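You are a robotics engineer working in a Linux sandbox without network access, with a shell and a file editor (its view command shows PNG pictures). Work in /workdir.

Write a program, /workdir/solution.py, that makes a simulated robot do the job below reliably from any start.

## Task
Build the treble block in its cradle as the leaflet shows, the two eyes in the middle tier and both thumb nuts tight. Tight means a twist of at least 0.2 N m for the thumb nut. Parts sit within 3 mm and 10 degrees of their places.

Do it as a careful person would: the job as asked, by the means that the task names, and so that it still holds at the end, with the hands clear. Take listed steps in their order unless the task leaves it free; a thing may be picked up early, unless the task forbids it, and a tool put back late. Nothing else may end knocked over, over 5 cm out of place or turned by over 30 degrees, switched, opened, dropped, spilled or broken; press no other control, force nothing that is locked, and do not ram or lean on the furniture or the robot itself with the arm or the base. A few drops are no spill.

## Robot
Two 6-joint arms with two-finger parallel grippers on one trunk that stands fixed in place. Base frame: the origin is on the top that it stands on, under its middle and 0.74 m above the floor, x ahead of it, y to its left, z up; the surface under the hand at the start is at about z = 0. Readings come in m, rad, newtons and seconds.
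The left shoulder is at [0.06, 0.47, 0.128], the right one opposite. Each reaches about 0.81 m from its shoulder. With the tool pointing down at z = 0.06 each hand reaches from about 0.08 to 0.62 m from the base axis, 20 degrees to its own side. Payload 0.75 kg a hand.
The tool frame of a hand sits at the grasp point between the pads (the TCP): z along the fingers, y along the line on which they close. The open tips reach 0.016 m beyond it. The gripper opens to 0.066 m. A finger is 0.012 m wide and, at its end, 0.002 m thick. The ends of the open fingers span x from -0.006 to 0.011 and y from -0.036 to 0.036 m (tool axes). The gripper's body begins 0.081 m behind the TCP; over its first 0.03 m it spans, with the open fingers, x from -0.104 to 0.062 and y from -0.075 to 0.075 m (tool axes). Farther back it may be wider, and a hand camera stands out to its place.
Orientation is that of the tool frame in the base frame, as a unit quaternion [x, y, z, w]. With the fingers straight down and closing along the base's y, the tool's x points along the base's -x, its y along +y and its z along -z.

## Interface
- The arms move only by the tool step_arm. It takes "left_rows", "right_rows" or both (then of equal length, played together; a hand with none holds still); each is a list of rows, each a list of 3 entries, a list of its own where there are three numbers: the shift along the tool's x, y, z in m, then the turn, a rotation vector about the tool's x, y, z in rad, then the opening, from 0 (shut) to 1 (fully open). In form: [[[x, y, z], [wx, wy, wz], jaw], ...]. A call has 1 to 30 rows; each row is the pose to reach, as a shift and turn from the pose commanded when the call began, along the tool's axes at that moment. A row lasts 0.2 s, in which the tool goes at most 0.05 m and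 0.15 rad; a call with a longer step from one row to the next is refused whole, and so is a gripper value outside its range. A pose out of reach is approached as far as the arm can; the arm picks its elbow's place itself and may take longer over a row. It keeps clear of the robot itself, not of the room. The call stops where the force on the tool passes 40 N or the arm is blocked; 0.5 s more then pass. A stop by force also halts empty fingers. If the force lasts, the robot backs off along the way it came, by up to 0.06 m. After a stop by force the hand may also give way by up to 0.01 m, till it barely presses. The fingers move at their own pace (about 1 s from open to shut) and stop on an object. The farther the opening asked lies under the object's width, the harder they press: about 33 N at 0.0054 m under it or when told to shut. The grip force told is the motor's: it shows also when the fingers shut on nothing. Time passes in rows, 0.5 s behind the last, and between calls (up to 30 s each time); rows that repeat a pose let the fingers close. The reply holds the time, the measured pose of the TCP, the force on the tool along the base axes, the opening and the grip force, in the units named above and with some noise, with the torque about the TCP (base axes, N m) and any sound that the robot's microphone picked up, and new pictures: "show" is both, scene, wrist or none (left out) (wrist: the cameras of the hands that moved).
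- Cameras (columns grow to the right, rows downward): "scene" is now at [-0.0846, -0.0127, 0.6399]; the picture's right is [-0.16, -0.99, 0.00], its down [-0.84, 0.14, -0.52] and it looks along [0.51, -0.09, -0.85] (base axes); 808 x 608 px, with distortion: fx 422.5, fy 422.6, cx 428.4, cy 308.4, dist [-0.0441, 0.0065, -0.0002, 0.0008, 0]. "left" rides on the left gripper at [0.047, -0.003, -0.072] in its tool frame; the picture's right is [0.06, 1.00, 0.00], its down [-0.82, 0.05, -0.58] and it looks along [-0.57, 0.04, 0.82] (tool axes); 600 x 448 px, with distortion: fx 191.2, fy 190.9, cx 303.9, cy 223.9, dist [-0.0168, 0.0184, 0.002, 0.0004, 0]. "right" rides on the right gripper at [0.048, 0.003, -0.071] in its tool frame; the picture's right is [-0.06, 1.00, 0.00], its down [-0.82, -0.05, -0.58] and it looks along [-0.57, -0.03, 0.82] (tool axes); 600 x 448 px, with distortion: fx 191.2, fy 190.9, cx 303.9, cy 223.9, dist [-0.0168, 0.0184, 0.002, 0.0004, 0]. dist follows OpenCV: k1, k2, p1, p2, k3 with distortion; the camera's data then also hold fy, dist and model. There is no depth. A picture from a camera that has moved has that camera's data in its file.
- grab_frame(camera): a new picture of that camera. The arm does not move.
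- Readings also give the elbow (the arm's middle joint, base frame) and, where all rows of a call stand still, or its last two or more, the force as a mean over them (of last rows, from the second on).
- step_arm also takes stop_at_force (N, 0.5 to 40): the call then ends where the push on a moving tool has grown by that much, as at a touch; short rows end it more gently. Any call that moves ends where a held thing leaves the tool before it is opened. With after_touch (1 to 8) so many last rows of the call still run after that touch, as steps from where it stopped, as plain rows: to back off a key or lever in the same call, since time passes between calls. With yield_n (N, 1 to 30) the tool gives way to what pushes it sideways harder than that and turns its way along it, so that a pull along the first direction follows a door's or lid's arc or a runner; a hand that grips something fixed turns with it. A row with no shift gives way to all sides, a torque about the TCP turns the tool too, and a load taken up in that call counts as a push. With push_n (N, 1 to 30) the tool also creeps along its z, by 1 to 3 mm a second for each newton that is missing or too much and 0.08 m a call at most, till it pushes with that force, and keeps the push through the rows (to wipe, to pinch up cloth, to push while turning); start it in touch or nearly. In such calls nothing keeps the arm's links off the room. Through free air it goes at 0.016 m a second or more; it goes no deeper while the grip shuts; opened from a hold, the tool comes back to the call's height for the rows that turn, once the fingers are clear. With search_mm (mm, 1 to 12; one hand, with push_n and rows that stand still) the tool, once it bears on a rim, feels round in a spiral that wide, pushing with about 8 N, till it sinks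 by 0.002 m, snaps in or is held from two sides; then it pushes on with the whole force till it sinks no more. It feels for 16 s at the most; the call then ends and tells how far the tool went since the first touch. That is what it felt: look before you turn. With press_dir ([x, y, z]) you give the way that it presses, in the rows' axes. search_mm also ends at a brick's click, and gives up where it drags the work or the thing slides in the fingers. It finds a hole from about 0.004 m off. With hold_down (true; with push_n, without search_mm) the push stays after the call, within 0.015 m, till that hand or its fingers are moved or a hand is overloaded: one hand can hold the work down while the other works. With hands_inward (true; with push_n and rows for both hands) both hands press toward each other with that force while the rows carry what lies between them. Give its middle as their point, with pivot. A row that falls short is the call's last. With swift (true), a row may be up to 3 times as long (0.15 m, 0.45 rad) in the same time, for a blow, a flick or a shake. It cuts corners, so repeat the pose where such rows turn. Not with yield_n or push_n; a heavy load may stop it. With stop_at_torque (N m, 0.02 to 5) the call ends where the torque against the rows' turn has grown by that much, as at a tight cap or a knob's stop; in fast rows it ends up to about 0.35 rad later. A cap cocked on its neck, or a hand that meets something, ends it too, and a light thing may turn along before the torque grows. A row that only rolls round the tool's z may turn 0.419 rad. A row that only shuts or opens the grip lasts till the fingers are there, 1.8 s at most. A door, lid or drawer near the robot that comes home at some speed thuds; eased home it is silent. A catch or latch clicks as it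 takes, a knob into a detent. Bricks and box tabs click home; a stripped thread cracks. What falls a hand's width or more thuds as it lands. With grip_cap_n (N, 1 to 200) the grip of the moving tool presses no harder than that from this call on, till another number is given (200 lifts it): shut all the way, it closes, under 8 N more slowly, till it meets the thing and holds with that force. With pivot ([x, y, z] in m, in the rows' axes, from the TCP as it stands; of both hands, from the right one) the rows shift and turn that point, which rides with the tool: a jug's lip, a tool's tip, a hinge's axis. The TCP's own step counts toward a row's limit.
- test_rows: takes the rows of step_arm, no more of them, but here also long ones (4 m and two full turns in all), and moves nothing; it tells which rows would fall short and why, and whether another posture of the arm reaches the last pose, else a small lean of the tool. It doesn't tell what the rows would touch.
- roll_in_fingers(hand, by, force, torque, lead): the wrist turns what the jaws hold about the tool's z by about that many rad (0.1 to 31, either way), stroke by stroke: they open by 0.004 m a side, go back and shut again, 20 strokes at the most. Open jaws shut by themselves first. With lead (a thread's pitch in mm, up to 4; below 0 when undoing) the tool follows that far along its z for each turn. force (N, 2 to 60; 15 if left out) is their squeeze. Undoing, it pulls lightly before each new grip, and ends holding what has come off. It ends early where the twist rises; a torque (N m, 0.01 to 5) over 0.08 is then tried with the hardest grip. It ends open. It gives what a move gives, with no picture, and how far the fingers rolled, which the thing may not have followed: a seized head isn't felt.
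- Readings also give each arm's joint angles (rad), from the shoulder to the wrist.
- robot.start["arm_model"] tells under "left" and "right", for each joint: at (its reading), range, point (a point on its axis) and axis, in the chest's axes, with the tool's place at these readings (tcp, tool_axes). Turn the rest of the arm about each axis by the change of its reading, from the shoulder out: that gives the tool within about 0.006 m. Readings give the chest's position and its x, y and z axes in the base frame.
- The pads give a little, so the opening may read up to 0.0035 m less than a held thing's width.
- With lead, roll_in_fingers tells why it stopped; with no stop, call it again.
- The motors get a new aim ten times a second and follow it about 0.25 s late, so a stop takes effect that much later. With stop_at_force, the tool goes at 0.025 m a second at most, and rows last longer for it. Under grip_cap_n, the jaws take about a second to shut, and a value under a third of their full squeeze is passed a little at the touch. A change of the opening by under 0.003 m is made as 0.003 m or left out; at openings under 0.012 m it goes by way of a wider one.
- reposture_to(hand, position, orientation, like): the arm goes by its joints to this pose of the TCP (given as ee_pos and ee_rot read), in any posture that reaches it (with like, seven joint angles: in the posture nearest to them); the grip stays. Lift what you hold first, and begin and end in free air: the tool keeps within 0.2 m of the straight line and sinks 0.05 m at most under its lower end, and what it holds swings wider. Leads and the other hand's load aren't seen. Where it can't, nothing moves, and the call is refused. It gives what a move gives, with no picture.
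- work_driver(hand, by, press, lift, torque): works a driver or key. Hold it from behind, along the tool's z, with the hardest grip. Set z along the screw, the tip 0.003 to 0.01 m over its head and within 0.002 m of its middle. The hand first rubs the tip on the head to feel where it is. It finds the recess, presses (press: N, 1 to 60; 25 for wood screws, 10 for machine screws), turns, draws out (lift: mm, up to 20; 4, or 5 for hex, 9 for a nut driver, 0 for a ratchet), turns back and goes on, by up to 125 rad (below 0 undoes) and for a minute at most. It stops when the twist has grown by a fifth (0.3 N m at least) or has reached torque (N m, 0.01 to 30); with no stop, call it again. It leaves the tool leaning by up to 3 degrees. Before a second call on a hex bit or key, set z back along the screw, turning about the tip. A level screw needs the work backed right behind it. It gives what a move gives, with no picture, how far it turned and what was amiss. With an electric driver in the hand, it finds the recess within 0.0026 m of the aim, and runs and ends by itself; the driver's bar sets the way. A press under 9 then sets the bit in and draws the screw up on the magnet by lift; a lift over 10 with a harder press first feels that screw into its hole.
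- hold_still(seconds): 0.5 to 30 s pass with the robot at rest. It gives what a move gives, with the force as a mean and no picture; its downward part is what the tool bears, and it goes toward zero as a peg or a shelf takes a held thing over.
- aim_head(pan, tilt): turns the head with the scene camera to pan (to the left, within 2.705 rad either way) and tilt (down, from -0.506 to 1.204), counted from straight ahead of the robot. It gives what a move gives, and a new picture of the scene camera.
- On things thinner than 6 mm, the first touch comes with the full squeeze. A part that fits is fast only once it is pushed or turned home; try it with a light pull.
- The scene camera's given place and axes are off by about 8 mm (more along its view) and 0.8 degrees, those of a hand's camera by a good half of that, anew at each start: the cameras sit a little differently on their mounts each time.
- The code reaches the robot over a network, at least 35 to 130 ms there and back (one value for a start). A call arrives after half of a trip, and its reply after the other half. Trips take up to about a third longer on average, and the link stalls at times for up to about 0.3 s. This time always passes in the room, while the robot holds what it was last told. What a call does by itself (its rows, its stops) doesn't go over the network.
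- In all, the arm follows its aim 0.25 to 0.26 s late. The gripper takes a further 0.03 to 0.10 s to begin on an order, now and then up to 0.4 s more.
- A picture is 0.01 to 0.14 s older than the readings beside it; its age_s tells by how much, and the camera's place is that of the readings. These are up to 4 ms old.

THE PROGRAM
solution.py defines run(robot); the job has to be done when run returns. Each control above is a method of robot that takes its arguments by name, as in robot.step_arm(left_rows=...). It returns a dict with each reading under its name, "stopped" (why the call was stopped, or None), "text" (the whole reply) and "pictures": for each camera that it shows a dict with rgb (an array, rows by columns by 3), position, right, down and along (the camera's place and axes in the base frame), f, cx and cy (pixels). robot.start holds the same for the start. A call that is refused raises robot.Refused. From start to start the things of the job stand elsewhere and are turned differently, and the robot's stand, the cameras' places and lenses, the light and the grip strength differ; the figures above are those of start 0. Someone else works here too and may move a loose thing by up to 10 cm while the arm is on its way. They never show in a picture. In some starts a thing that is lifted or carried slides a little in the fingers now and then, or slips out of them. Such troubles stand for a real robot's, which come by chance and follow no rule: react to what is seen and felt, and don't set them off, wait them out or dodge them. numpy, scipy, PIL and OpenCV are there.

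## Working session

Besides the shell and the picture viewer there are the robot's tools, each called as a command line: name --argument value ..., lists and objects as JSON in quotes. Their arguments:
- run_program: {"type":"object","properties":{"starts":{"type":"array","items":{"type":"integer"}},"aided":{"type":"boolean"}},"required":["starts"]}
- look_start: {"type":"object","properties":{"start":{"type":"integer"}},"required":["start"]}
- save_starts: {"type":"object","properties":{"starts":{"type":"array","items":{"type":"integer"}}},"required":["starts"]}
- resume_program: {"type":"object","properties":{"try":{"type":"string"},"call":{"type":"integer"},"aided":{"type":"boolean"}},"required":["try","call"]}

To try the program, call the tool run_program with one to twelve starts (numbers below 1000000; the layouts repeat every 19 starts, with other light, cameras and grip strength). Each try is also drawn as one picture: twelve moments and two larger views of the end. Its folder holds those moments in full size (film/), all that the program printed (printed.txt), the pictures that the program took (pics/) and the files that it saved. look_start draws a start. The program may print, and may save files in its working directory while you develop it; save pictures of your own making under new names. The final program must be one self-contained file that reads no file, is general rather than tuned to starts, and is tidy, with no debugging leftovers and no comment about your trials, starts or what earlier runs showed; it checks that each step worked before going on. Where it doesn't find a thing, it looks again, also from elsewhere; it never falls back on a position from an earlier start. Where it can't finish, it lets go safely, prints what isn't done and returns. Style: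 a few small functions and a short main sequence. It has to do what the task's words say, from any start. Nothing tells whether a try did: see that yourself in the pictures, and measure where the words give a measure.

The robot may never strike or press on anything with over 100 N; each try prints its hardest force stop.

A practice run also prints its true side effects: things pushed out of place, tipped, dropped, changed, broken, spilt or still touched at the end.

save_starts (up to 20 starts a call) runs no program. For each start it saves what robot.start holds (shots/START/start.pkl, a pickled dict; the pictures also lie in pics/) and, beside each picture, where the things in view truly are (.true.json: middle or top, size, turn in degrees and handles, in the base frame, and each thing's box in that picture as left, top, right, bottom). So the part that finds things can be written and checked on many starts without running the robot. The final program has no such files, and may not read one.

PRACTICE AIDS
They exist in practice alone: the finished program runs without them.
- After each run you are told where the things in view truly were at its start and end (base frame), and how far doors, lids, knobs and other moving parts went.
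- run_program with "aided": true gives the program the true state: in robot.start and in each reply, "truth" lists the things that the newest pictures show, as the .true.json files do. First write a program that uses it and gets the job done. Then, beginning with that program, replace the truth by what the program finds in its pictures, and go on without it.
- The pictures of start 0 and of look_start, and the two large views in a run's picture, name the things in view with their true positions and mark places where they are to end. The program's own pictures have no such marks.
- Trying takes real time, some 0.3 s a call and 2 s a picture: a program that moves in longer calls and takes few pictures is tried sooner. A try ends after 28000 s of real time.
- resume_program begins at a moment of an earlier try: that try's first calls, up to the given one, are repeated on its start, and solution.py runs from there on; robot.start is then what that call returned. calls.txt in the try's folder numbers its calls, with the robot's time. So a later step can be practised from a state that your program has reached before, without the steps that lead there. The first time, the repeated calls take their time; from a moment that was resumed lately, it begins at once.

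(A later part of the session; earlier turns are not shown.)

```bash
cd /workdir; cat s/e_arm.py s/f_plan.py
```

```text
# ---------------------------------------------------------------- the arms

OPENING = 66 * MM
EASE_IN = np.array([1, 0.6, 0.35, 0.2, 0.1, 0.05, 0.02, 0, 0])


class Arm:
    """One arm. q is in the robot's readings; tool poses are true ones, through the calibration."""

    def __init__(self, robot, side):
        self.robot, self.side = robot, side
        self.signs = np.array([-1, 1, 1, -1, 1, -1]) if side == "left" else np.ones(6)
        self.offsets = Error(np.array([25, 25, 25, 45, 45, 45]) * 1e-3)
        self.flex = Error(np.array([0, 1.5, 2, 10, 10, 0]) * 1e-3)
        self.base = Error(spread(2, 3))
        self.local = Error(spread(0.5, 2.5))
        self.camera = Camera(side, self)
        self.errors = [self.offsets, self.flex, self.base, self.local, self.camera.error]
        self.jaw, self.load, self.pictured = OPENING, None, np.eye(4)
        self.way, self.trim, self.push = np.zeros(6), np.zeros((2, 6)), np.zeros(6)
        self.read(robot.start)
        self.take_aim()

    def read(self, reply):
        """The angles read coarsely; the places of the tool and the elbow sharpen them."""
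        q = np.delete(reply[self.side + "_joint angles"], 2) * self.signs
        T, axes, at = chain(q, self.side)
        slope = np.vstack([np.cross(axes, T[:3, 3] - at).T, np.cross(axes, at[2] - at).T * [1, 1, 0, 0, 0, 0]])
        miss = np.r_[reply[self.side + "_ee_pos"] - T[:3, 3], reply[self.side + "_elbow"] - at[2]]
        self.set_joints(q + np.linalg.solve(slope.T @ slope + 0.02 * np.eye(6), slope.T @ miss))
        self.width, self.reply = reply[self.side + "_gripper_width"], reply

    def set_joints(self, q):
        self.q, self.torques = q, weight_torques(q, self.side)

    def take_aim(self):
        """Rows count from the commanded pose, so make that a known one."""
        self.goal = self.q.copy()
        self.command = self.aim_for(self.q, np.zeros(6))
        T = forward(self.command, self.side)
        try:
            self.read(self.robot.reposture_to(hand=self.side, position=T[:3, 3].tolist(),
                                              orientation=Rotation.from_matrix(T[:3, :3]).as_quat().tolist()))
        except self.robot.Refused as why:
            print("refused", why)  #DBG
            self.command = self.q.copy()

    def true_joints(self, q=None):
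        torques = self.torques if q is None else weight_torques(q, self.side)
        return (self.q if q is None else q) + self.offsets.value + self.flex.value * torques

    def tool(self, q=None):
        return twist(self.base.value) @ forward(self.true_joints(q), self.side) @ twist(self.local.value)

    def joints_for(self, T):
        q = inverse(inv(twist(self.base.value)) @ T @ inv(twist(self.local.value)), self.side) - self.offsets.value
        return q - self.flex.value * weight_torques(q, self.side)

    def links(self):
        T, axes, at = chain(self.true_joints(), self.side)
        gear, base = np.vstack([np.cross(at, axes).T, axes.T]), twist(self.base.value)
        return [(self.offsets, base, gear), (self.flex, base, gear * self.torques), (self.base, base, np.eye(6)),
                (self.local, self.tool(), np.eye(6))]

    def aim_for(self, q, way):
        """The command that brings the joints to q against their weight and their friction."""
        torques = weight_torques(q, self.side)
        sag = torques * [0, 3.1, 1.8, 17, 7, 0] + [0, 3.7, 0, 0, 1.5, 0]
        friction = np.array([2.7, 9.5 + 1.45 * abs(torques[1]), 8, 2.5, 4, 4])
        trim = (self.trim[0] * (1 - way) + (self.trim[1] + self.push) * (1 + way)) / 2
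        return q + (way * friction - sag) * 1e-3 + trim

    def play(self, commands, show=False):
        """Sends joint commands as rows."""
        steps = [self.command]
        for q in commands:
            move = untwist(inv(forward(steps[-1], self.side)) @ forward(q, self.side))
            n = int(max(np.linalg.norm(move[:3]) / 0.046, np.linalg.norm(move[3:]) / 0.14)) + 1
            steps += list(np.linspace(steps[-1], q, n + 1)[1:])
        for first in range(1, len(steps), 30):
            back, part = inv(forward(self.command, self.side)), steps[first:first + 30]
            self.send([untwist(back @ forward(q, self.side)) for q in part], part[-1], show and first + 30 >= len(steps))

    def send(self, moves, command, show, **options):
        """One call of the robot. Raises Stopped if the arm is stopped or falls short."""
        options[self.side + "_rows"] = [[m[:3].tolist(), m[3:].tolist(), self.jaw / OPENING] for m in moves]
        self.read(self.robot.step_arm(**options, show="wrist" if show else "none"))
        self.command = command
        if self.reply["stopped"] or "short by" in self.reply["text"]:
            why = self.reply["stopped"] or "out of reach"
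            print("  STOP", why, [l for l in self.reply["text"].split("\n") if "short by" in l], self.reply[self.side + "_wrist_torque"], self.width)  #DBG
            self.take_aim()
            raise Stopped(f"the {self.side} arm was held up: {why}")

    def follow(self, path, show=False, learn=0.0):
        """Goes through these joint angles, a row to each."""
        commands, turning_point = [], self.goal.copy()
        for q in path:
            moving = abs(q - turning_point) > 1e-3
            way = np.where(moving, np.sign(q - turning_point), self.way)
            if way[1] != self.way[1]:
                self.push = np.zeros(6)
                commands.append(self.aim_for(self.goal, way))
            turning_point = np.where(moving | (way * (q - turning_point) > 0), q, turning_point)
            self.way, self.goal = way, q
            commands.append(self.aim_for(q, way))
        self.play(commands, show)
        self.trim[(self.way > 0).astype(int), range(6)] += learn * np.clip(self.goal - self.q, -0.01, 0.01)

    def line(self, T, show=False, step=8 * MM):
        """Goes straight to T, slowing down at the end."""
        start = self.tool(self.goal)
        move = untwist(inv(start) @ T)
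        n = int(np.linalg.norm(move[:3]) / step) + 2
        shares = np.r_[np.arange(1, n) / n, 1 - 0.4 / n, 1, 1]
        self.follow([self.joints_for(start @ twist(move * share)) for share in shares], show)

    def come_down(self, T, height, show=False, learn=0.5):
        """Comes down on T from above and a little aside, which leaves every joint's friction on a known side."""
        aside = np.cross(UP, T[:3, 3] - shoulder(self.side)) * 0.2 * height
        above = np.array([self.joints_for(shifted(T, UP * height * share + aside * share ** 2)) for share in EASE_IN])
        above[:, 1] = np.minimum(above[:, 1], above[-1, 1] - height * EASE_IN)
        self.follow([*np.linspace(self.goal, above[0], 4)[1:], *above], show, learn)

    def wiggle(self, radius, show=False):
        """Circles round the goal with the waist and the wrist alone, which leaves the push as it is."""
        angle = np.linspace(0, 6 * np.pi, 25)
        swing = np.zeros((len(angle), 6))
        swing[:, [0, 4, 5]] = np.c_[np.cos(angle) / 0.45, np.sin(angle) / HAND, np.sin(1.5 * angle) / 0.08]
        self.follow([*(self.goal + swing * radius * np.sin(angle / 6)[:, None]), self.goal, self.goal], show)

    def roll(self, angle, step, show=False, **options):
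        """Waits for the fingers, then turns the last joint alone to this angle, by rows of one step."""
        by = angle - self.command[5]
        turns = [*np.linspace(0, by, int(abs(by) / step) + 2), by]
        self.way[5], self.goal = np.sign(by), np.r_[self.goal[:5], angle]
        self.send(np.outer(turns, np.eye(6)[5]), np.r_[self.command[:5], angle], show, **options)

    def by_shoulder(self, depth):
        return np.eye(6)[1] * depth / gap(self.tool(), pose(p=shoulder(self.side)))

    def sink(self, depth):
        """Waits for the fingers, then goes down by the shoulder alone."""
        self.way[1] = 1
        self.follow(np.linspace(self.goal, self.goal + self.by_shoulder(depth), int(depth / (2 * MM)) + 2))

    def bear_down(self, depth):
        """Makes up for the shoulder's friction, which has left the hand this much too high."""
        self.push += self.by_shoulder(depth) * (self.way[1] > 0)
        self.sink(0)

    def is_borne(self):
        """Whether something pushes the tool up by more than the joints' friction does."""
        return self.reply[self.side + "_contact_force"][2] > 11

    def set_jaw(self, width, show=False):
        self.jaw = float(np.clip(width, 0, OPENING))
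        self.play([self.command] * 3, show)

    def cloud(self):
        """Points on the hand and on what it holds, in the tool's frame."""
        points = HAND_POINTS + HAND_SPREAD * max(self.width, self.jaw)
        if self.load is None:
            return points
        return np.vstack([points] + [apply(self.load.T, prism.rims[:, :3]) for prism in SHAPES[self.load.kind]])

    def travel(self, q, relief, show=False):
        """Goes to the joint angles q on an arch that clears the relief."""
        n = int(max(abs(q - self.goal) @ [0.6, 0.6, 0.4, 0.2, 0.2, 0] / 0.03, abs(q - self.goal).max() / 0.1)) + 2
        path, cloud = np.linspace(self.goal, q, n + 1), self.cloud()[::3]
        lift = np.zeros(n + 1)
        for k in range(n + 1):
            while lift[k] < 0.3 and not relief.passes(apply(self.tool(self.raised(path[k], lift[k])), cloud)):
                lift[k] += 0.008
        lift = np.minimum(np.maximum.accumulate(lift), np.maximum.accumulate(lift[::-1])[::-1])
        lift = np.max([lift, np.r_[lift[1:], 0], np.r_[0, lift[:-1]]], 0)
        lift = np.max([height - 0.02 * abs(np.arange(n + 1) - k) for k, height in enumerate(lift)], 0)
        rise = [self.raised(self.goal, h) for h in np.arange(0.02, lift[0], 0.02)]
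        sink = [self.raised(q, h) for h in np.arange(0.02, lift[-1], 0.02)[::-1]]
        self.follow([*rise, *map(self.raised, path, lift), *sink, q, q, q], show)

    def rise(self, height, show=False):
        self.follow([self.raised(self.goal, h) for h in [*np.arange(0.012, height, 0.012), height, height]], show)

    def raised(self, q, lift):
        """The joint angles for the same pose higher up, drawn in where that is out of reach."""
        T = shifted(forward(q, self.side), UP * lift)
        wrist = T[:3, 3] - T[:3, 2] * HAND - shoulder(self.side)
        reach = max(0.598, np.linalg.norm(wrist - UP * lift))
        inward = min(0, np.sqrt(max(reach ** 2 - wrist[2] ** 2, 0.01)) / np.hypot(*wrist[:2]) - 1)
        higher = inverse(shifted(T, wrist * [inward, inward, 0]), self.side)
        higher[5] += np.round((q[5] - higher[5]) / (2 * np.pi)) * 2 * np.pi
        return np.clip(higher, np.minimum(LOWEST, q), np.maximum(HIGHEST, q))


# ---------------------------------------------------------------- room to move

SNUG, EASY, WIDE = 3, 9, 41  # by how many mm things are widened in the relief
CORNER = np.array([-0.25, -0.95])


class Relief:
    """How high everything stands, on a grid of 1 mm."""

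    def __init__(self, things, table=TABLE, leaflet=None):
        height = np.zeros((1900, 1250), np.uint8)
        x, y = (CORNER[k] + np.arange(n) * MM for k, n in enumerate(height.shape[::-1]))
        height[(y < table[0, 1] - 0.06) | (y > table[1, 1] + 0.06)] = 100
        height[:, x > table[1, 0] + 0.01] = 255
        if leaflet is not None:
            rows = (y > leaflet[0, 1] - 0.012) & (y < leaflet[1, 1] + 0.012)
            height[rows] = np.maximum(height[rows], np.clip((x - leaflet[0, 0] + 0.008) * 1700, 0, 255))
        blocks = [(circle(0.06), 0.255)] + [(circle(0.104, *shoulder(side)[:2]), 0.17) for side in SIDES]
        for thing in things:
            for points in (apply(thing.T, prism.outline()) for prism in SHAPES[thing.kind]):
                hull = cv2.convexHull(points[:, :2].astype(np.float32))[:, 0]
                blocks.append((hull if tilt_of(thing.T) > 0.1 else points[:len(points) // 2, :2], points[:, 2].max()))
        for outline, top in sorted(blocks, key=lambda block: block[1]):
            cells = np.round((outline - CORNER) / MM).astype(np.int32)
            cv2.fillPoly(height, [cells], min(255, int(top / MM + 0.7)))
        self.maps = {n: cv2.dilate(height, cv2.getStructuringElement(cv2.MORPH_ELLIPSE if n < 20 else 0, (n, n)))
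                     for n in (SNUG, EASY, WIDE)}

    def heights(self, points, width):
        cells = np.clip(((points[:, :2] - CORNER) / MM + 0.5).astype(int), 0, (1249, 1899))
        return self.maps[width][cells[:, 1], cells[:, 0]] * MM

    def clearance(self, points, width):
        return (points[:, 2] - self.heights(points, width)).min()

    def meets(self, eye, spot):
        """Where the line of sight to a spot on the table comes close over the relief."""
        ray = np.linspace(eye, spot, 200)
        return ray[np.argmax(ray[:, 2] <= self.heights(ray, SNUG) + SIGHT_LEVEL + 1e-6)]

    def rests(self, points):
        """By how much these points would rise to lie on the table, on what is under most of them, or on all."""
        heights = self.heights(points, SNUG)
        rises = np.array([0, np.median(heights), (heights - points[:, 2]).max() + points[:, 2].min()])
        return rises[np.unique(np.round(rises / 0.008), return_index=True)[1]] - points[:, 2].min()

    def passes(self, points):
        """Whether the points are well clear, also of a low part that has been moved unseen."""
        return self.clearance(points, WIDE) > 0.012 and points[:, 2].min() > 0.024


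# ---------------------------------------------------------------- choosing grips

PLAY, SHORT_OF_FLOOR, FARTHEST_DROP, HOVER = 4 * MM, 1.5 * MM, 15 * MM, 40 * MM
FALLEN, STOPOVER = 0.8, 2.0  # the tilt from which a part counts as fallen over; the cost of laying one down
TIPS = np.array([[-3.5, 0, 16], [8.5, 0, 16]]) * MM


class Grip:
    """A way to hold a part: the tool's pose in the part's frame, and the width between the pads."""

    def __init__(self, width, lean, x=0, yaw=0, z=0, cost=0.0, pinch=(2.5, 0, 10)):
        R = turn(2, yaw) @ turn(1, -np.radians(lean)) @ DOWN
        at = (np.array([x, 0, 0]) - R @ pinch) * MM
        self.tool = pose(R, (at[0], at[1], z * MM + SHORT_OF_FLOOR - (TIPS @ R[2]).min()))
        self.width, self.cost = width * MM, cost + ((lean + 5) / 22) ** 2
        self.opening, self.is_straight = min(OPENING, self.width + 2 * PLAY), lean == 0
        self.cloud = HAND_POINTS + HAND_SPREAD * self.opening


def make_grips():
    leans, ends, sides = range(-35, 26, 10), (0, np.pi), (np.pi / 2, -np.pi / 2)
    plate = [Grip(58, lean, x, cost=abs(x) / 10) for lean in leans for x in (0, 12, -12)]
    corners = [Grip(53.6, lean, -9, yaw, cost=2) for lean in leans for yaw in ends]
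    return {
        "bolted cheek": [Grip(12, lean, 0, yaw, 70) for lean in leans for yaw in np.radians(range(-90, 90, 30))],
        "partition": plate, "strapped cheek": plate, "large eye": corners,
        "wooden spacer": corners + [Grip(28, lean, 3, yaw) for lean in leans for yaw in sides],
        "small eye": corners + [Grip(53.4, lean, 15.7, yaw) for lean in leans for yaw in sides],
        "bush": [Grip(19.4, lean) for lean in leans], "sheave": [Grip(51.7, lean) for lean in leans],
        "nut": [Grip(25.2, lean, z=2.5, pinch=(0, 0, 10)) for lean in (-35, -25, -15, 0, 15, 25)],
    }


GRIPS = make_grips()
PEEKS = [Grip(58, lean, 10, z=50) for lean in (-25, -5)]


class Seat:
    """Where a part is to go, counted from the thing that takes it, and the heights at which it has to thread on."""

    def __init__(self, T, base=None, rims=(0.0,)):
        self.T, self.base, self.rims = T, base, rims

    def place(self, height=0.0):
        return (self.base.T if self.base else np.eye(4)) @ shifted(self.T, UP * height)

    def turned(self, yaw):
        return Seat(self.T @ flat(yaw=yaw), self.base, self.rims)


class Way:
    """The easiest way for an arm to come down on a part at T with a grip, of the turns that look alike."""

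    def __init__(self, arm, grip, alike, T, relief, rise, may_drop=0.0):
        self.arm, self.grip, self.cost = arm, grip, np.inf
        if gap(T, pose(p=shoulder(arm.side))) > 0.74:
            return
        for yaw in np.arange(alike) * 2 * np.pi / alike:
            tool = T @ flat(yaw=yaw) @ grip.tool
            low, high = (inverse(shifted(tool, UP * h), arm.side) - arm.offsets.value for h in (0, rise))
            room = min(room_to_limits(low), room_to_limits(high))
            if room < 0.02 or abs(high - low).max() > 1:
                continue
            stretch = max(0, 1 - high[2]) / 0.12  # near full stretch the shoulder's friction spoils a descent
            cost = 0.15 / (room + 0.03) + stretch ** 2 + 0.5 * low[3] ** 2 + 0.05 * low[5] ** 2
            if cost < self.cost:
                hand = apply(tool, grip.cloud)
                drop, brush = (max(0, -relief.clearance(hand, width)) for width in (SNUG, EASY))
                cost += drop / 0.004 + min(brush / 0.006, 3)
                if drop <= may_drop and cost < self.cost:
                    self.cost, self.yaw, self.drop, self.tool = cost, yaw, drop, shifted(tool, UP * drop)


def cheapest(ways, count):
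    return sorted((way for way in ways if way.cost < np.inf), key=lambda way: way.cost + way.grip.cost)[:count]


def free_spots(relief, kind, givers, takers):
    """Bare places on the table, those that suit both arms first."""
    radius = max(np.linalg.norm(prism.loops[0], axis=1).max() for prism in SHAPES[kind])
    spots = np.mgrid[0.13:0.56:0.015, -0.42:0.43:0.015].reshape(2, -1).T
    spots = np.array([s for s in spots if not relief.heights(s + circle(min(radius, 0.03) - 0.005), WIDE).any()])
    strain = sum((np.hypot(*(spots - shoulder(ways[0].arm.side)[:2]).T) - 0.38) ** 4 for ways in (givers, takers))
    chosen = []
    for spot in spots[np.argsort(strain)]:
        if all(np.hypot(*(spot - other)) > 0.025 for other in chosen):
            chosen.append(spot)
    return chosen[:16]


def plan_stopover(relief, kind, givers, takers):
    """Where one hand can lay a part down so that it can be taken anew: cost, way to take, way to put, seat."""
    best, alike = (np.inf,), LOOKS_ALIKE[kind]
    outline = np.vstack([prism.rims[::4, :3] for prism in SHAPES[kind]])
    for spot in free_spots(relief, kind, givers, takers):
        for yaw in np.arange(0, 2 * np.pi / alike, np.pi / 6):
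            T = flat(*spot, yaw)
            if not relief.heights(apply(T, outline), EASY).any():
                onward = min(Way(w.arm, w.grip, alike, T, relief, HOVER).cost + w.cost + w.grip.cost for w in takers)
                for take in givers if onward < best[0] else ():
                    put = Way(take.arm, take.grip, alike, T, relief, HOVER)
                    cost = take.cost + take.grip.cost + put.cost + onward
                    best = min(best, (cost, take, put, Seat(T)), key=lambda plan: plan[0])
    return best


def plan_righting(world, thing):
    """How to take a part that has fallen over, and where the tool lets it go, rolled back so far that it drops upright."""
    kind, relief, best = thing.kind, world.relief(without=thing), (np.inf,)
    body, yaw = apply(thing.T, BODIES[kind]), np.arctan2(*thing.T[1::-1, 2])
    across = body @ turn(2, yaw)[:, 1]
    middle = sum(body[abs(across - end) < 0.3 * MM].mean(0) for end in (across.min(), across.max())) / 2
    bed = flat(*middle[:2], yaw, max(body[:, 2].min(), middle[2] - 0.01))
    for arm, lean, about, roll in itertools.product(world.arms, (-35, -5, 40), (0, np.pi), np.radians((-75, 0, 75))):
        grip = Grip(np.ptp(across) / MM, lean, yaw=about)
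        grip.tool = inv(thing.T) @ bed @ grip.tool
        take, rolled = Way(arm, grip, 1, thing.T, relief, HOVER, 3 * MM), pose(turn(1, roll)) @ inv(bed) @ thing.T
        take.thing, tilt = thing, tilt_of(rolled)
        lowest = apply(rolled, BODIES[kind])[:, 2].min(), apply(rolled @ grip.tool, grip.cloud)[:, 2].min() - MM
        if take.cost < np.inf and grip.width < OPENING - PLAY and lowest[0] - lowest[1] < 5 * MM:
            cost = take.cost + 8 * (tilt if kind in ONE_WAY_UP else min(tilt, np.pi - tilt))
            for spot, heading in itertools.product(free_spots(relief, kind, [take], [take]), np.arange(8) * np.pi / 4):
                T = flat(*spot, heading, -min(lowest)) @ rolled
                put = Way(arm, grip, 1, T, relief, HOVER)
                best = min(best, (cost + put.cost, take, T @ grip.tool), key=lambda plan: plan[0])
    if best[0] == np.inf:
        raise Failure(f"no way was found to set the {kind} upright")
    print("plan righting", kind, "%.1f" % best[0], best[1].arm.side, "w %.0f tilt %.0f -> %.0f" % (best[1].grip.width / MM, np.degrees(tilt_of(thing.T)), np.degrees(tilt_of(best[2] @ inv(best[1].grip.tool)))), "take %.1f" % best[1].cost)  #DBG
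    return best[1:]


def plan_move(world, things, seat, failed):
    """The next move that brings one of these like things nearer the seat: way to take, way to put, seat."""
    kind, relief, takes, puts = things[0].kind, world.relief(), [], {}
    rise = seat.rims[0] + 0.016
    for arm in world.arms:
        for grip in GRIPS[kind]:
            if kind != "nut" or grip.is_straight:
                puts[arm, grip] = Way(arm, grip, LOOKS_ALIKE[kind], seat.place(), relief, rise, FARTHEST_DROP)
    for thing in things:
        around = world.relief(without=thing)
        for arm in world.arms:
            for grip in GRIPS[kind]:
                spare = SHAPES[kind][0].z1 - apply(grip.tool, TIPS)[:, 2].min() - 4 * MM
                takes.append(Way(arm, grip, LOOKS_ALIKE[kind], thing.T, around, HOVER, max(0, spare)))
                takes[-1].thing = thing
                takes[-1].cost += 1.5 * sum(way.arm is arm and way.grip is grip for way in failed if way)
    direct = [(take.cost + take.grip.cost + puts[take.arm, take.grip].cost, take, puts[take.arm, take.grip], seat)
              for take in takes if (take.arm, take.grip) in puts]
    best = min(direct, key=lambda plan: plan[0], default=(np.inf,))
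    givers, takers = cheapest(takes, 5), cheapest(puts.values(), 3)
    if givers and takers and best[0] > STOPOVER + 1 + sum(w.cost + w.grip.cost for w in (givers[0], takers[0])):
        cost, *stopover = plan_stopover(relief, kind, givers, takers)
        best = min(best, (cost + STOPOVER, *stopover), key=lambda plan: plan[0])
    if best[0] == np.inf:
        raise Failure(f"no way was found to bring a {kind} to its place")
    print("plan", kind, "%.1f" % best[0], best[1].arm.side, "direct" if best[3] is seat else "stopover", "w %.0f lean %.0f drop %.0f" % (best[1].grip.width / MM, np.degrees(np.arcsin(-best[1].grip.tool[2, 0])), best[2].drop / MM), "take %.1f put %.1f" % (best[1].cost, best[2].cost), best[1].thing.T[:2, 3].round(2))  #DBG
    return best[1:]
```

```bash
cd /workdir; cat s/g_world.py
```

```text
# ---------------------------------------------------------------- looking

STOCK = {"cradle": 1, "bolted cheek": 1, "partition": 2, "strapped cheek": 1, "wooden spacer": 4,
         "small eye": 1, "large eye": 1, "bush": 3, "sheave": 3, "nut": 2}
TWINS = {"bush": "nut", "nut": "bush", "small eye": "large eye", "large eye": "small eye"}
FAIR_FIT, GOOD_FIT = 0.75, 1.0  # the share of edges that fit, plus half the score of the colours
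# Turn toward the middle, radius, height, lean, side lean and roll of the tool for each calibration picture.
SWEEP = ((0.1, 0.46, 0.18, 0.0, 0.0, 0.0), (0.15, 0.3, 0.17, -0.2, 0.2, 0.9), (0.6, 0.27, 0.21, 0.1, 0.0, -0.7),
         (1.15, 0.3, 0.17, -0.1, -0.2, 0.2), (1.2, 0.47, 0.17, 0.1, 0.0, 1.5), (0.9, 0.5, 0.17, 0.25, 0.0, 2.6),
         (0.8, 0.38, 0.24, 0.3, 0.3, 1.0), (1.0, 0.5, 0.17, 0.45, -0.1, -0.1), (0.95, 0.52, 0.16, 0.2, 0.1, -1.3),
         (0.6, 0.46, 0.17, 0.1, -0.3, -2.4), (0.45, 0.38, 0.2, 0.4, -0.3, -0.6))


def likely_poses(table, relief, kind, spot):
    """Of all the ways in which a part may lie at this spot, those that suit the colours best, upright or not."""
    body, sight, poses = BODIES[kind], (spot - table.eye) / (spot - table.eye)[2], []
    for k, up in enumerate(np.linspace(1, -1, 120)[:120 if kind == "nut" else 70]):
        for spin in np.arange(0, 2 * np.pi / LOOKS_ALIKE[kind], 0.3):
            R = turn(2, 2.4 * k) @ turn(1, np.arccos(up)) @ turn(2, spin)
            T = pose(R, spot - R @ (body.min(0) + body.max(0)) / 2)
            poses += [shifted(T, sight * rise) for rise in relief.rests(apply(T, body[::2]))
                      if spot[2] + rise < table.eye[2] - 0.05]
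    if np.ptp(body) < 0.03:
        return poses
    fits = [table.match(kind, T, np.full(2, int(np.ptp(body) / 4 / CELL) + 4)) for T in poses]
    poses = [T for _, _, T in sorted(fits, key=lambda fit: -fit[0] * max(fit[1], 0))]
    return [T for T in poses if tilt_of(T) < 0.01][:8] + poses[:40]


class World:
    """The arms, the things on the table, and the looking that keeps both known."""

    def __init__(self, robot):
        self.robot, self.belief, self.head = robot, Belief(), Camera("scene")
        self.arms = [Arm(robot, side) for side in SIDES]
        self.things, self.table, self.leaflet = [], TABLE, None
        self.errors = [self.head.error] + [error for arm in self.arms for error in arm.errors]
        for error in self.errors:
            self.belief.doubt(error, error.sigma)

    def loose(self, kind=None):
        return [t for t in self.things if not t.built and not t.holder and kind in (None, t.kind)]

    def one(self, kind):
        if kind in self.missing():
            raise Trouble(f"the {kind} was not found")
        return next(thing for thing in self.things if thing.kind == kind)

    def relief(self, without=None):
        return Relief([t for t in self.things if not t.holder and t is not without], self.table, self.leaflet)

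    def park(self, arm):
        q = np.array([0.1 * SIDES[arm.side], -0.3, 1.6, 0, 1.7, 0])
        if abs(arm.goal - q).max() > 0.01:
            arm.travel(q, self.relief())

    def make_room(self, arm):
        for other in self.arms:
            if other is not arm:
                self.park(other)

    def view(self, camera, reply):
        """The camera's picture, less what the hands, the arms and the leaflet hide."""
        view, back = camera.view(reply), inv(camera.place())
        ball = np.vstack([np.eye(3), -np.eye(3)]) * 0.055
        for arm in self.arms:
            hand = apply(back @ arm.tool(), HAND_POINTS + HAND_SPREAD * arm.width)
            pieces = [hand[HAND_SPREAD[:, 1] > 0], hand[HAND_SPREAD[:, 1] < 0]]
            if arm is not camera.arm:
                at = chain(arm.q, arm.side)[2]
                joints = [at[0] * [1, 1, 0], at[0], at[2], at[3]]
                pieces += [hand[HAND_SPREAD[:, 1] == 0]]
                pieces += [apply(back, np.vstack([a + ball, b + ball])) for a, b in zip(joints, joints[1:])]
            for piece in pieces:
                if (piece[:, 2] > 0.01).any():
                    view.cover(piece[piece[:, 2] > 0.01], 4)
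        if self.leaflet is not None:
            sheet = apply(back, np.vstack([np.linspace(a, b, 9) for a in self.leaflet for b in self.leaflet]))
            if (sheet[:, 2] > 0.01).any():
                view.cover(sheet[sheet[:, 2] > 0.01], 3)
        return view

    def sightings(self, view, camera, known=(), least=0.38):
        """What the picture shows on the table besides the known things: kind, pose and quality, best first."""
        table, found = TableMap(view, camera.place(), self.table), []
        for thing in known:
            table.strike(thing.kind, thing.place())
        for kind, T, score in table.things(STOCK):
            fits = [(k, *fit_level([(view, camera.place())], k, T)) for k in {kind, TWINS.get(kind, kind)}]
            kind, T, share = max(fits, key=lambda fit: fit[2])
            if share > least and share + score > least + 0.6:
                found.append((kind, T, share + score))
        return sorted(found, key=lambda sighting: -sighting[2])

    def missing(self):
        return [kind for kind, n in STOCK.items() if sum(thing.kind == kind for thing in self.things) < n]

    def add(self, kind, T, sigma=LYING):
        self.things.append(Thing(kind, T))
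        self.belief.doubt(self.things[-1], sigma)
        return self.things[-1]

    def forget(self, *things):
        self.things = [thing for thing in self.things if thing not in things]

    def drift(self, arm):
        """What the last picture told about this arm's local error fades as the hand moves on."""
        move = untwist(inv(arm.pictured) @ forward(arm.q, arm.side))
        keep = 0.95 * np.exp(-np.linalg.norm(move[:3]) / 0.15 - np.linalg.norm(move[3:]) / 0.7)
        arm.local.value, arm.pictured = arm.local.value * keep, forward(arm.q, arm.side)
        self.belief.doubt(arm.local, arm.local.sigma * np.sqrt(1 - keep ** 2), keep)

    def edges_in(self, view, camera, things):
        """The visible edges of each of these things."""
        back, eye = inv(camera.place()), camera.place()[:3, 3]
        near = [(t, back @ t.place()) for t in self.things
                if camera.arm is None or np.linalg.norm(t.place()[:3, 3] - eye) < 0.42]
        edges = {}
        for thing, T in near:
            if thing in things:
                others = [(t.kind, at) for t, at in near if t is not thing and
                          (t.holder or gap(t.place(), thing.place()) < (0.25 if t.kind == "bolted cheek" else 0.12))]
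                edges[thing] = visible_edges(view, thing.kind, T, others)
        return {thing: e for thing, e in edges.items() if len(e) >= 25}

    def track(self, view, camera, things, reach=4):
        """Fits the things' edges in the picture. Returns for each thing in sight the share of edges that fit."""
        edges, shares = self.edges_in(view, camera, things), {}
        shifts = {}
        for thing, e in edges.items():
            T = inv(camera.place()) @ thing.place()
            uv, normal = view.across(apply(T, e[:, :3]), e[:, 3:] @ T[:3, :3].T)[:2]
            shift, score = view.best_shift(uv, normal, reach)
            if score > 0.12:
                shifts[thing] = (e[:, :3].mean(0), view.pixels(apply(T, e[:, :3].mean(0))) + shift)

        def evidence(step):
            back, found = inv(camera.place()), []
            if step is None:
                return [(t, *spot_evidence(view, back @ t.place(), *spot, 1.5)) for t, spot in shifts.items()]
            if step == 2.5:
                edges.update(self.edges_in(view, camera, shifts))
            for thing in shifts:
                H, g, shares[thing] = edge_evidence(view, edges[thing], back @ thing.place(), step)
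                if step > 2.5 or shares[thing] > 0.35:
                    found.append((thing, H, g))
            return found

        self.belief.update(camera, evidence, (None, 4, 3, 2.5, 2, 1.5))
        return {thing: shares.get(thing, 0) for thing in edges}

    def look(self, arm, also=(), reach=4):
        """Takes in the picture of the arm's last move. Returns the share of fitting edges of each thing in sight."""
        self.drift(arm)
        arm.view = self.view(arm.camera, arm.reply)
        things = [t for t in self.things if not t.built or t.kind == "bolted cheek" or t in also]
        shares = self.track(arm.view, arm.camera, things, reach)
        self.debug(arm, shares)  #DBG
        return shares

    def forget_moved(self, view, camera, shares):
        """Forgets the loose things that are gone from their places, or show up nearby. Tells if there are any."""
        unseen = [thing for thing in self.loose() if shares.get(thing, 0) < 0.3]
        gone = [thing for thing in unseen if thing in shares and self.in_plain_sight(view, camera, thing)]
        for kind, T, quality in self.sightings(view, camera, self.things):
            if quality > 1.3 and kind not in self.missing() + [thing.kind for thing in gone]:
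                gone += [thing for thing in unseen if thing.kind == kind and 0.015 < gap(T, thing.T) < 0.12][:1]
        gone and print("gone", [(t.kind, t.T[:2, 3].round(3), shares.get(t)) for t in gone])  #DBG
        self.forget(*gone)
        return bool(gone)

    def in_plain_sight(self, view, camera, thing):
        edges = self.edges_in(view, camera, [thing]).get(thing, ())
        near = camera.arm is None or np.linalg.norm(thing.T[:3, 3] - camera.place()[:3, 3]) < 0.25
        return near and thing.kind != "cradle" and len(edges) > 0.4 * sum(len(p.rims) for p in SHAPES[thing.kind])

    def views(self, first):
        """Pictures of the table, one after the other: the first arm's last one, the head's, and a sweep of each hand."""
        if first:
            shares = self.look(first)
            yield first.view, first.camera, shares
        view = self.overview()
        yield view, self.head, self.track(view, self.head, self.loose())
        for arm in self.arms:
            for q in self.sweep(arm):
                self.make_room(arm)
                arm.travel(q, self.relief(), show=True)
                shares = self.look(arm)
                yield arm.view, arm.camera, shares

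    def recount(self, first=None):
        """Checks where things are, and goes on looking while a part is missing."""
        tried = []
        for view, camera, shares in self.views(first):
            self.forget_moved(view, camera, shares)
            if self.missing():
                table, relief = self.unexplained(view, camera), self.relief()
                for kind in self.missing():
                    spots = [relief.meets(table.eye, blob) for blob in table.blobs(kind)]
                    spots = [s for s in spots if all(k != kind or np.linalg.norm(s - t) > 0.02 for k, t in tried)]
                    for spot in spots[:2]:
                        if kind in self.missing():
                            tried.append((kind, spot))
                            self.examine(kind, spot)
            if not self.missing():
                return

    def unexplained(self, view, camera):
        table = TableMap(view, camera.place(), self.table)
        table.explain([(thing.kind, thing.place()) for thing in self.things])
        return table

    def peeks(self, spot, relief):
        """Three ways to look closely at a spot, from different sides."""
        ways = [Way(arm, grip, 1, flat(*spot[:2], yaw, spot[2]), relief, 0, 0.12)
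                for arm in self.arms for grip in PEEKS for yaw in np.arange(8) * np.pi / 4]
        ways = cheapest(ways, len(ways))
        for _ in range(3):
            if ways:
                way = ways[0]
                yield way
                ways = [w for w in ways if gap(w.tool @ w.arm.camera.mount, way.tool @ way.arm.camera.mount) > 0.055]
                ways.sort(key=lambda other: other.cost + 3 * (other.arm is not way.arm))

    def examine(self, kind, spot, starts=()):
        """Looks for a part that may lie any way up near a spot, or in one of these poses. Adds it if it is there."""
        relief, starts, shots, tables, quality = self.relief(), list(starts), [], [], 0
        print("examine", kind, spot.round(3))  #DBG
        for way in self.peeks(spot, relief):
            way.arm.jaw = OPENING
            self.make_room(way.arm)
            way.arm.travel(way.arm.joints_for(way.tool), relief, show=True)
            self.look(way.arm)
            shots.append((way.arm.view, way.arm.camera.place()))
            tables.append(self.unexplained(way.arm.view, way.arm.camera))
            spots = [relief.meets(tables[-1].eye, blob) for blob in tables[-1].blobs(kind)]
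            for other in [other for other in spots if np.hypot(*(other - spot)[:2]) < 0.04][:1]:
                starts += likely_poses(tables[-1], relief, kind, other)
            if starts and shots[1:]:
                quality, T = self.best_pose(shots, tables, kind, starts)
            if not starts or quality > GOOD_FIT:
                break
        if quality > FAIR_FIT:
            return self.add(kind, T, LYING if T[2, 3] == 0 else spread(2, 60))

    def best_pose(self, shots, tables, kind, starts):
        """Fits a part's edges from each of these poses. Returns quality and pose of the best fit that can stand."""
        relief, fits = self.relief(), [(0, None)]
        others = [(thing.kind, thing.T) for thing in self.things if gap(thing.T, starts[0]) < 0.12]
        rough = [fit_edges(shots, kind, start, spread(3, 100), (8, 6, 4), others) for start in starts]
        for T, _ in sorted(rough, key=lambda fit: -fit[1])[:60]:
            T, share = fit_edges(shots, kind, T, spread(3, 100), (4, 3, 2, 2), others)
            if T[2, 2] < 0 and kind not in ONE_WAY_UP:
                T = T @ pose(turn(0, np.pi), UP * BODIES[kind][:, 2].max())
            propped = relief.heights(apply(T, BODIES[kind]), SNUG).any()
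            level = tilt_of(T) < (0.1 if propped else 0.6)
            if level and T[2, 3] < 4 * MM:
                T, share = fit_level(shots, kind, T, 0, others)
            body = apply(T, BODIES[kind])
            sunk = np.mean(body[:, 2] < relief.heights(body, SNUG) - 3 * MM)
            if share > 0.45 and relief.clearance(body, EASY) < 5 * MM:
                colour = np.mean([table.match(kind, T, np.array([1, 1]))[1] for table in tables])
                fits.append((share + colour / 2 + 0.08 * level - max(0, sunk - 0.25), T))
        quality, T = max(fits, key=lambda fit: fit[0])  #DBG
        print("fit", kind, "%.2f" % quality, T is not None and (T[:3, 3].round(3), "tilt %.0f" % np.degrees(tilt_of(T))))  #DBG
        return max(fits, key=lambda fit: fit[0])

    def sweep(self, arm):
        """Joint angles from which the hand's camera sees its half of the table, turned all sorts of ways."""
        relief, sign = self.relief(), -SIDES[arm.side]
        for heading, radius, height, lean, side_lean, roll in SWEEP:
            R = turn(2, sign * heading)
            T = pose(R @ turn(1, -lean) @ turn(0, sign * side_lean) @ DOWN @ turn(2, sign * roll),
                     shoulder(arm.side) * [1, 1, 0] + R[:, 0] * radius + UP * height)
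            q = inverse(T, arm.side)
            if room_to_limits(q) > 0 and relief.clearance(apply(T, arm.cloud()), WIDE) > 0.025:
                yield q

    def overview(self):
        for arm in self.arms:
            self.park(arm)
        return self.view(self.head, self.robot.aim_head(pan=0.0, tilt=1.0))

    def pin_down(self, view, camera):
        """Pairs what a hand camera shows with the things, under the shift that most pairs share."""
        found = self.sightings(view, camera, least=0.3)
        pairs = [(thing, T) for kind, T, _ in found for thing in self.loose(kind) if gap(T, thing.T) < 0.07]
        shifts = np.array([T[:2, 3] - thing.T[:2, 3] for thing, T in pairs]).reshape(-1, 2)
        votes = [np.exp(-((shifts - s) ** 2).sum(1) / 0.015 ** 2).sum() - 10 * np.hypot(*s) for s in shifts]
        back, middle = inv(camera.place()), UP * SIGHT_LEVEL
        spots = [(thing, view.pixels(apply(back @ T, middle))) for (thing, T), s in zip(pairs, shifts)
                 if np.hypot(*(s - shifts[np.argmax(votes)])) < 0.02]
        return spots

    def take_spots(self, view, camera, spots):
        self.belief.update(camera, lambda _: [
            (t, *spot_evidence(view, inv(camera.place()) @ t.T, UP * SIGHT_LEVEL, uv, 2)) for t, uv in spots], range(3))

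    def survey(self):
        """Finds the things with the head, then calibrates the arms on them."""
        view = self.overview()
        self.table, self.leaflet = TableMap(view, self.head.place()).furniture()
        view.cover(apply(inv(self.head.place()), self.leaflet), 3)
        for kind, T, _ in self.sightings(view, self.head):
            if kind in self.missing() and all(gap(T, thing.T) > 0.015 for thing in self.things):
                self.add(kind, T)
        print("table", self.table.ravel().round(3), self.leaflet[:2, :2].ravel().round(3), self.missing())  #DBG
        self.track(view, self.head, self.things)
        shots = [(self.head, view, None)]
        for arm in self.arms:
            for q in self.sweep(arm):
                arm.travel(q, self.relief(), show=True)
                self.drift(arm)
                view = self.view(arm.camera, arm.reply)
                self.take_spots(view, arm.camera, self.pin_down(view, arm.camera))
                shots.append((arm.camera, view, arm.q))
            self.park(arm)
        for reach in (5, 3):
            self.calibrate(shots, reach)
        self.recount()

    def calibrate(self, shots, reach):
        """Goes through the pictures anew, by their edges, starting from what they have given so far."""
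        for error in self.errors:
            self.belief.doubt(error, error.sigma)
        for thing in self.things:
            self.belief.doubt(thing, LYING)
        now = [arm.q for arm in self.arms]
        for camera, view, q in shots:
            if camera.arm:
                camera.arm.set_joints(q)
                self.drift(camera.arm)
            shares = self.track(view, camera, self.things, reach)
            print("poor", camera.name, " ".join(f"{s:.2f}" for s in shares.values())) if reach < 4 and np.mean(list(shares.values())) < 0.75 else 0  #DBG
        for arm, q in zip(self.arms, now):
            arm.set_joints(q)
            reach < 4 and print(arm.side, *[(e.value * 1e3).round(1) for e in arm.errors])  #DBG
```

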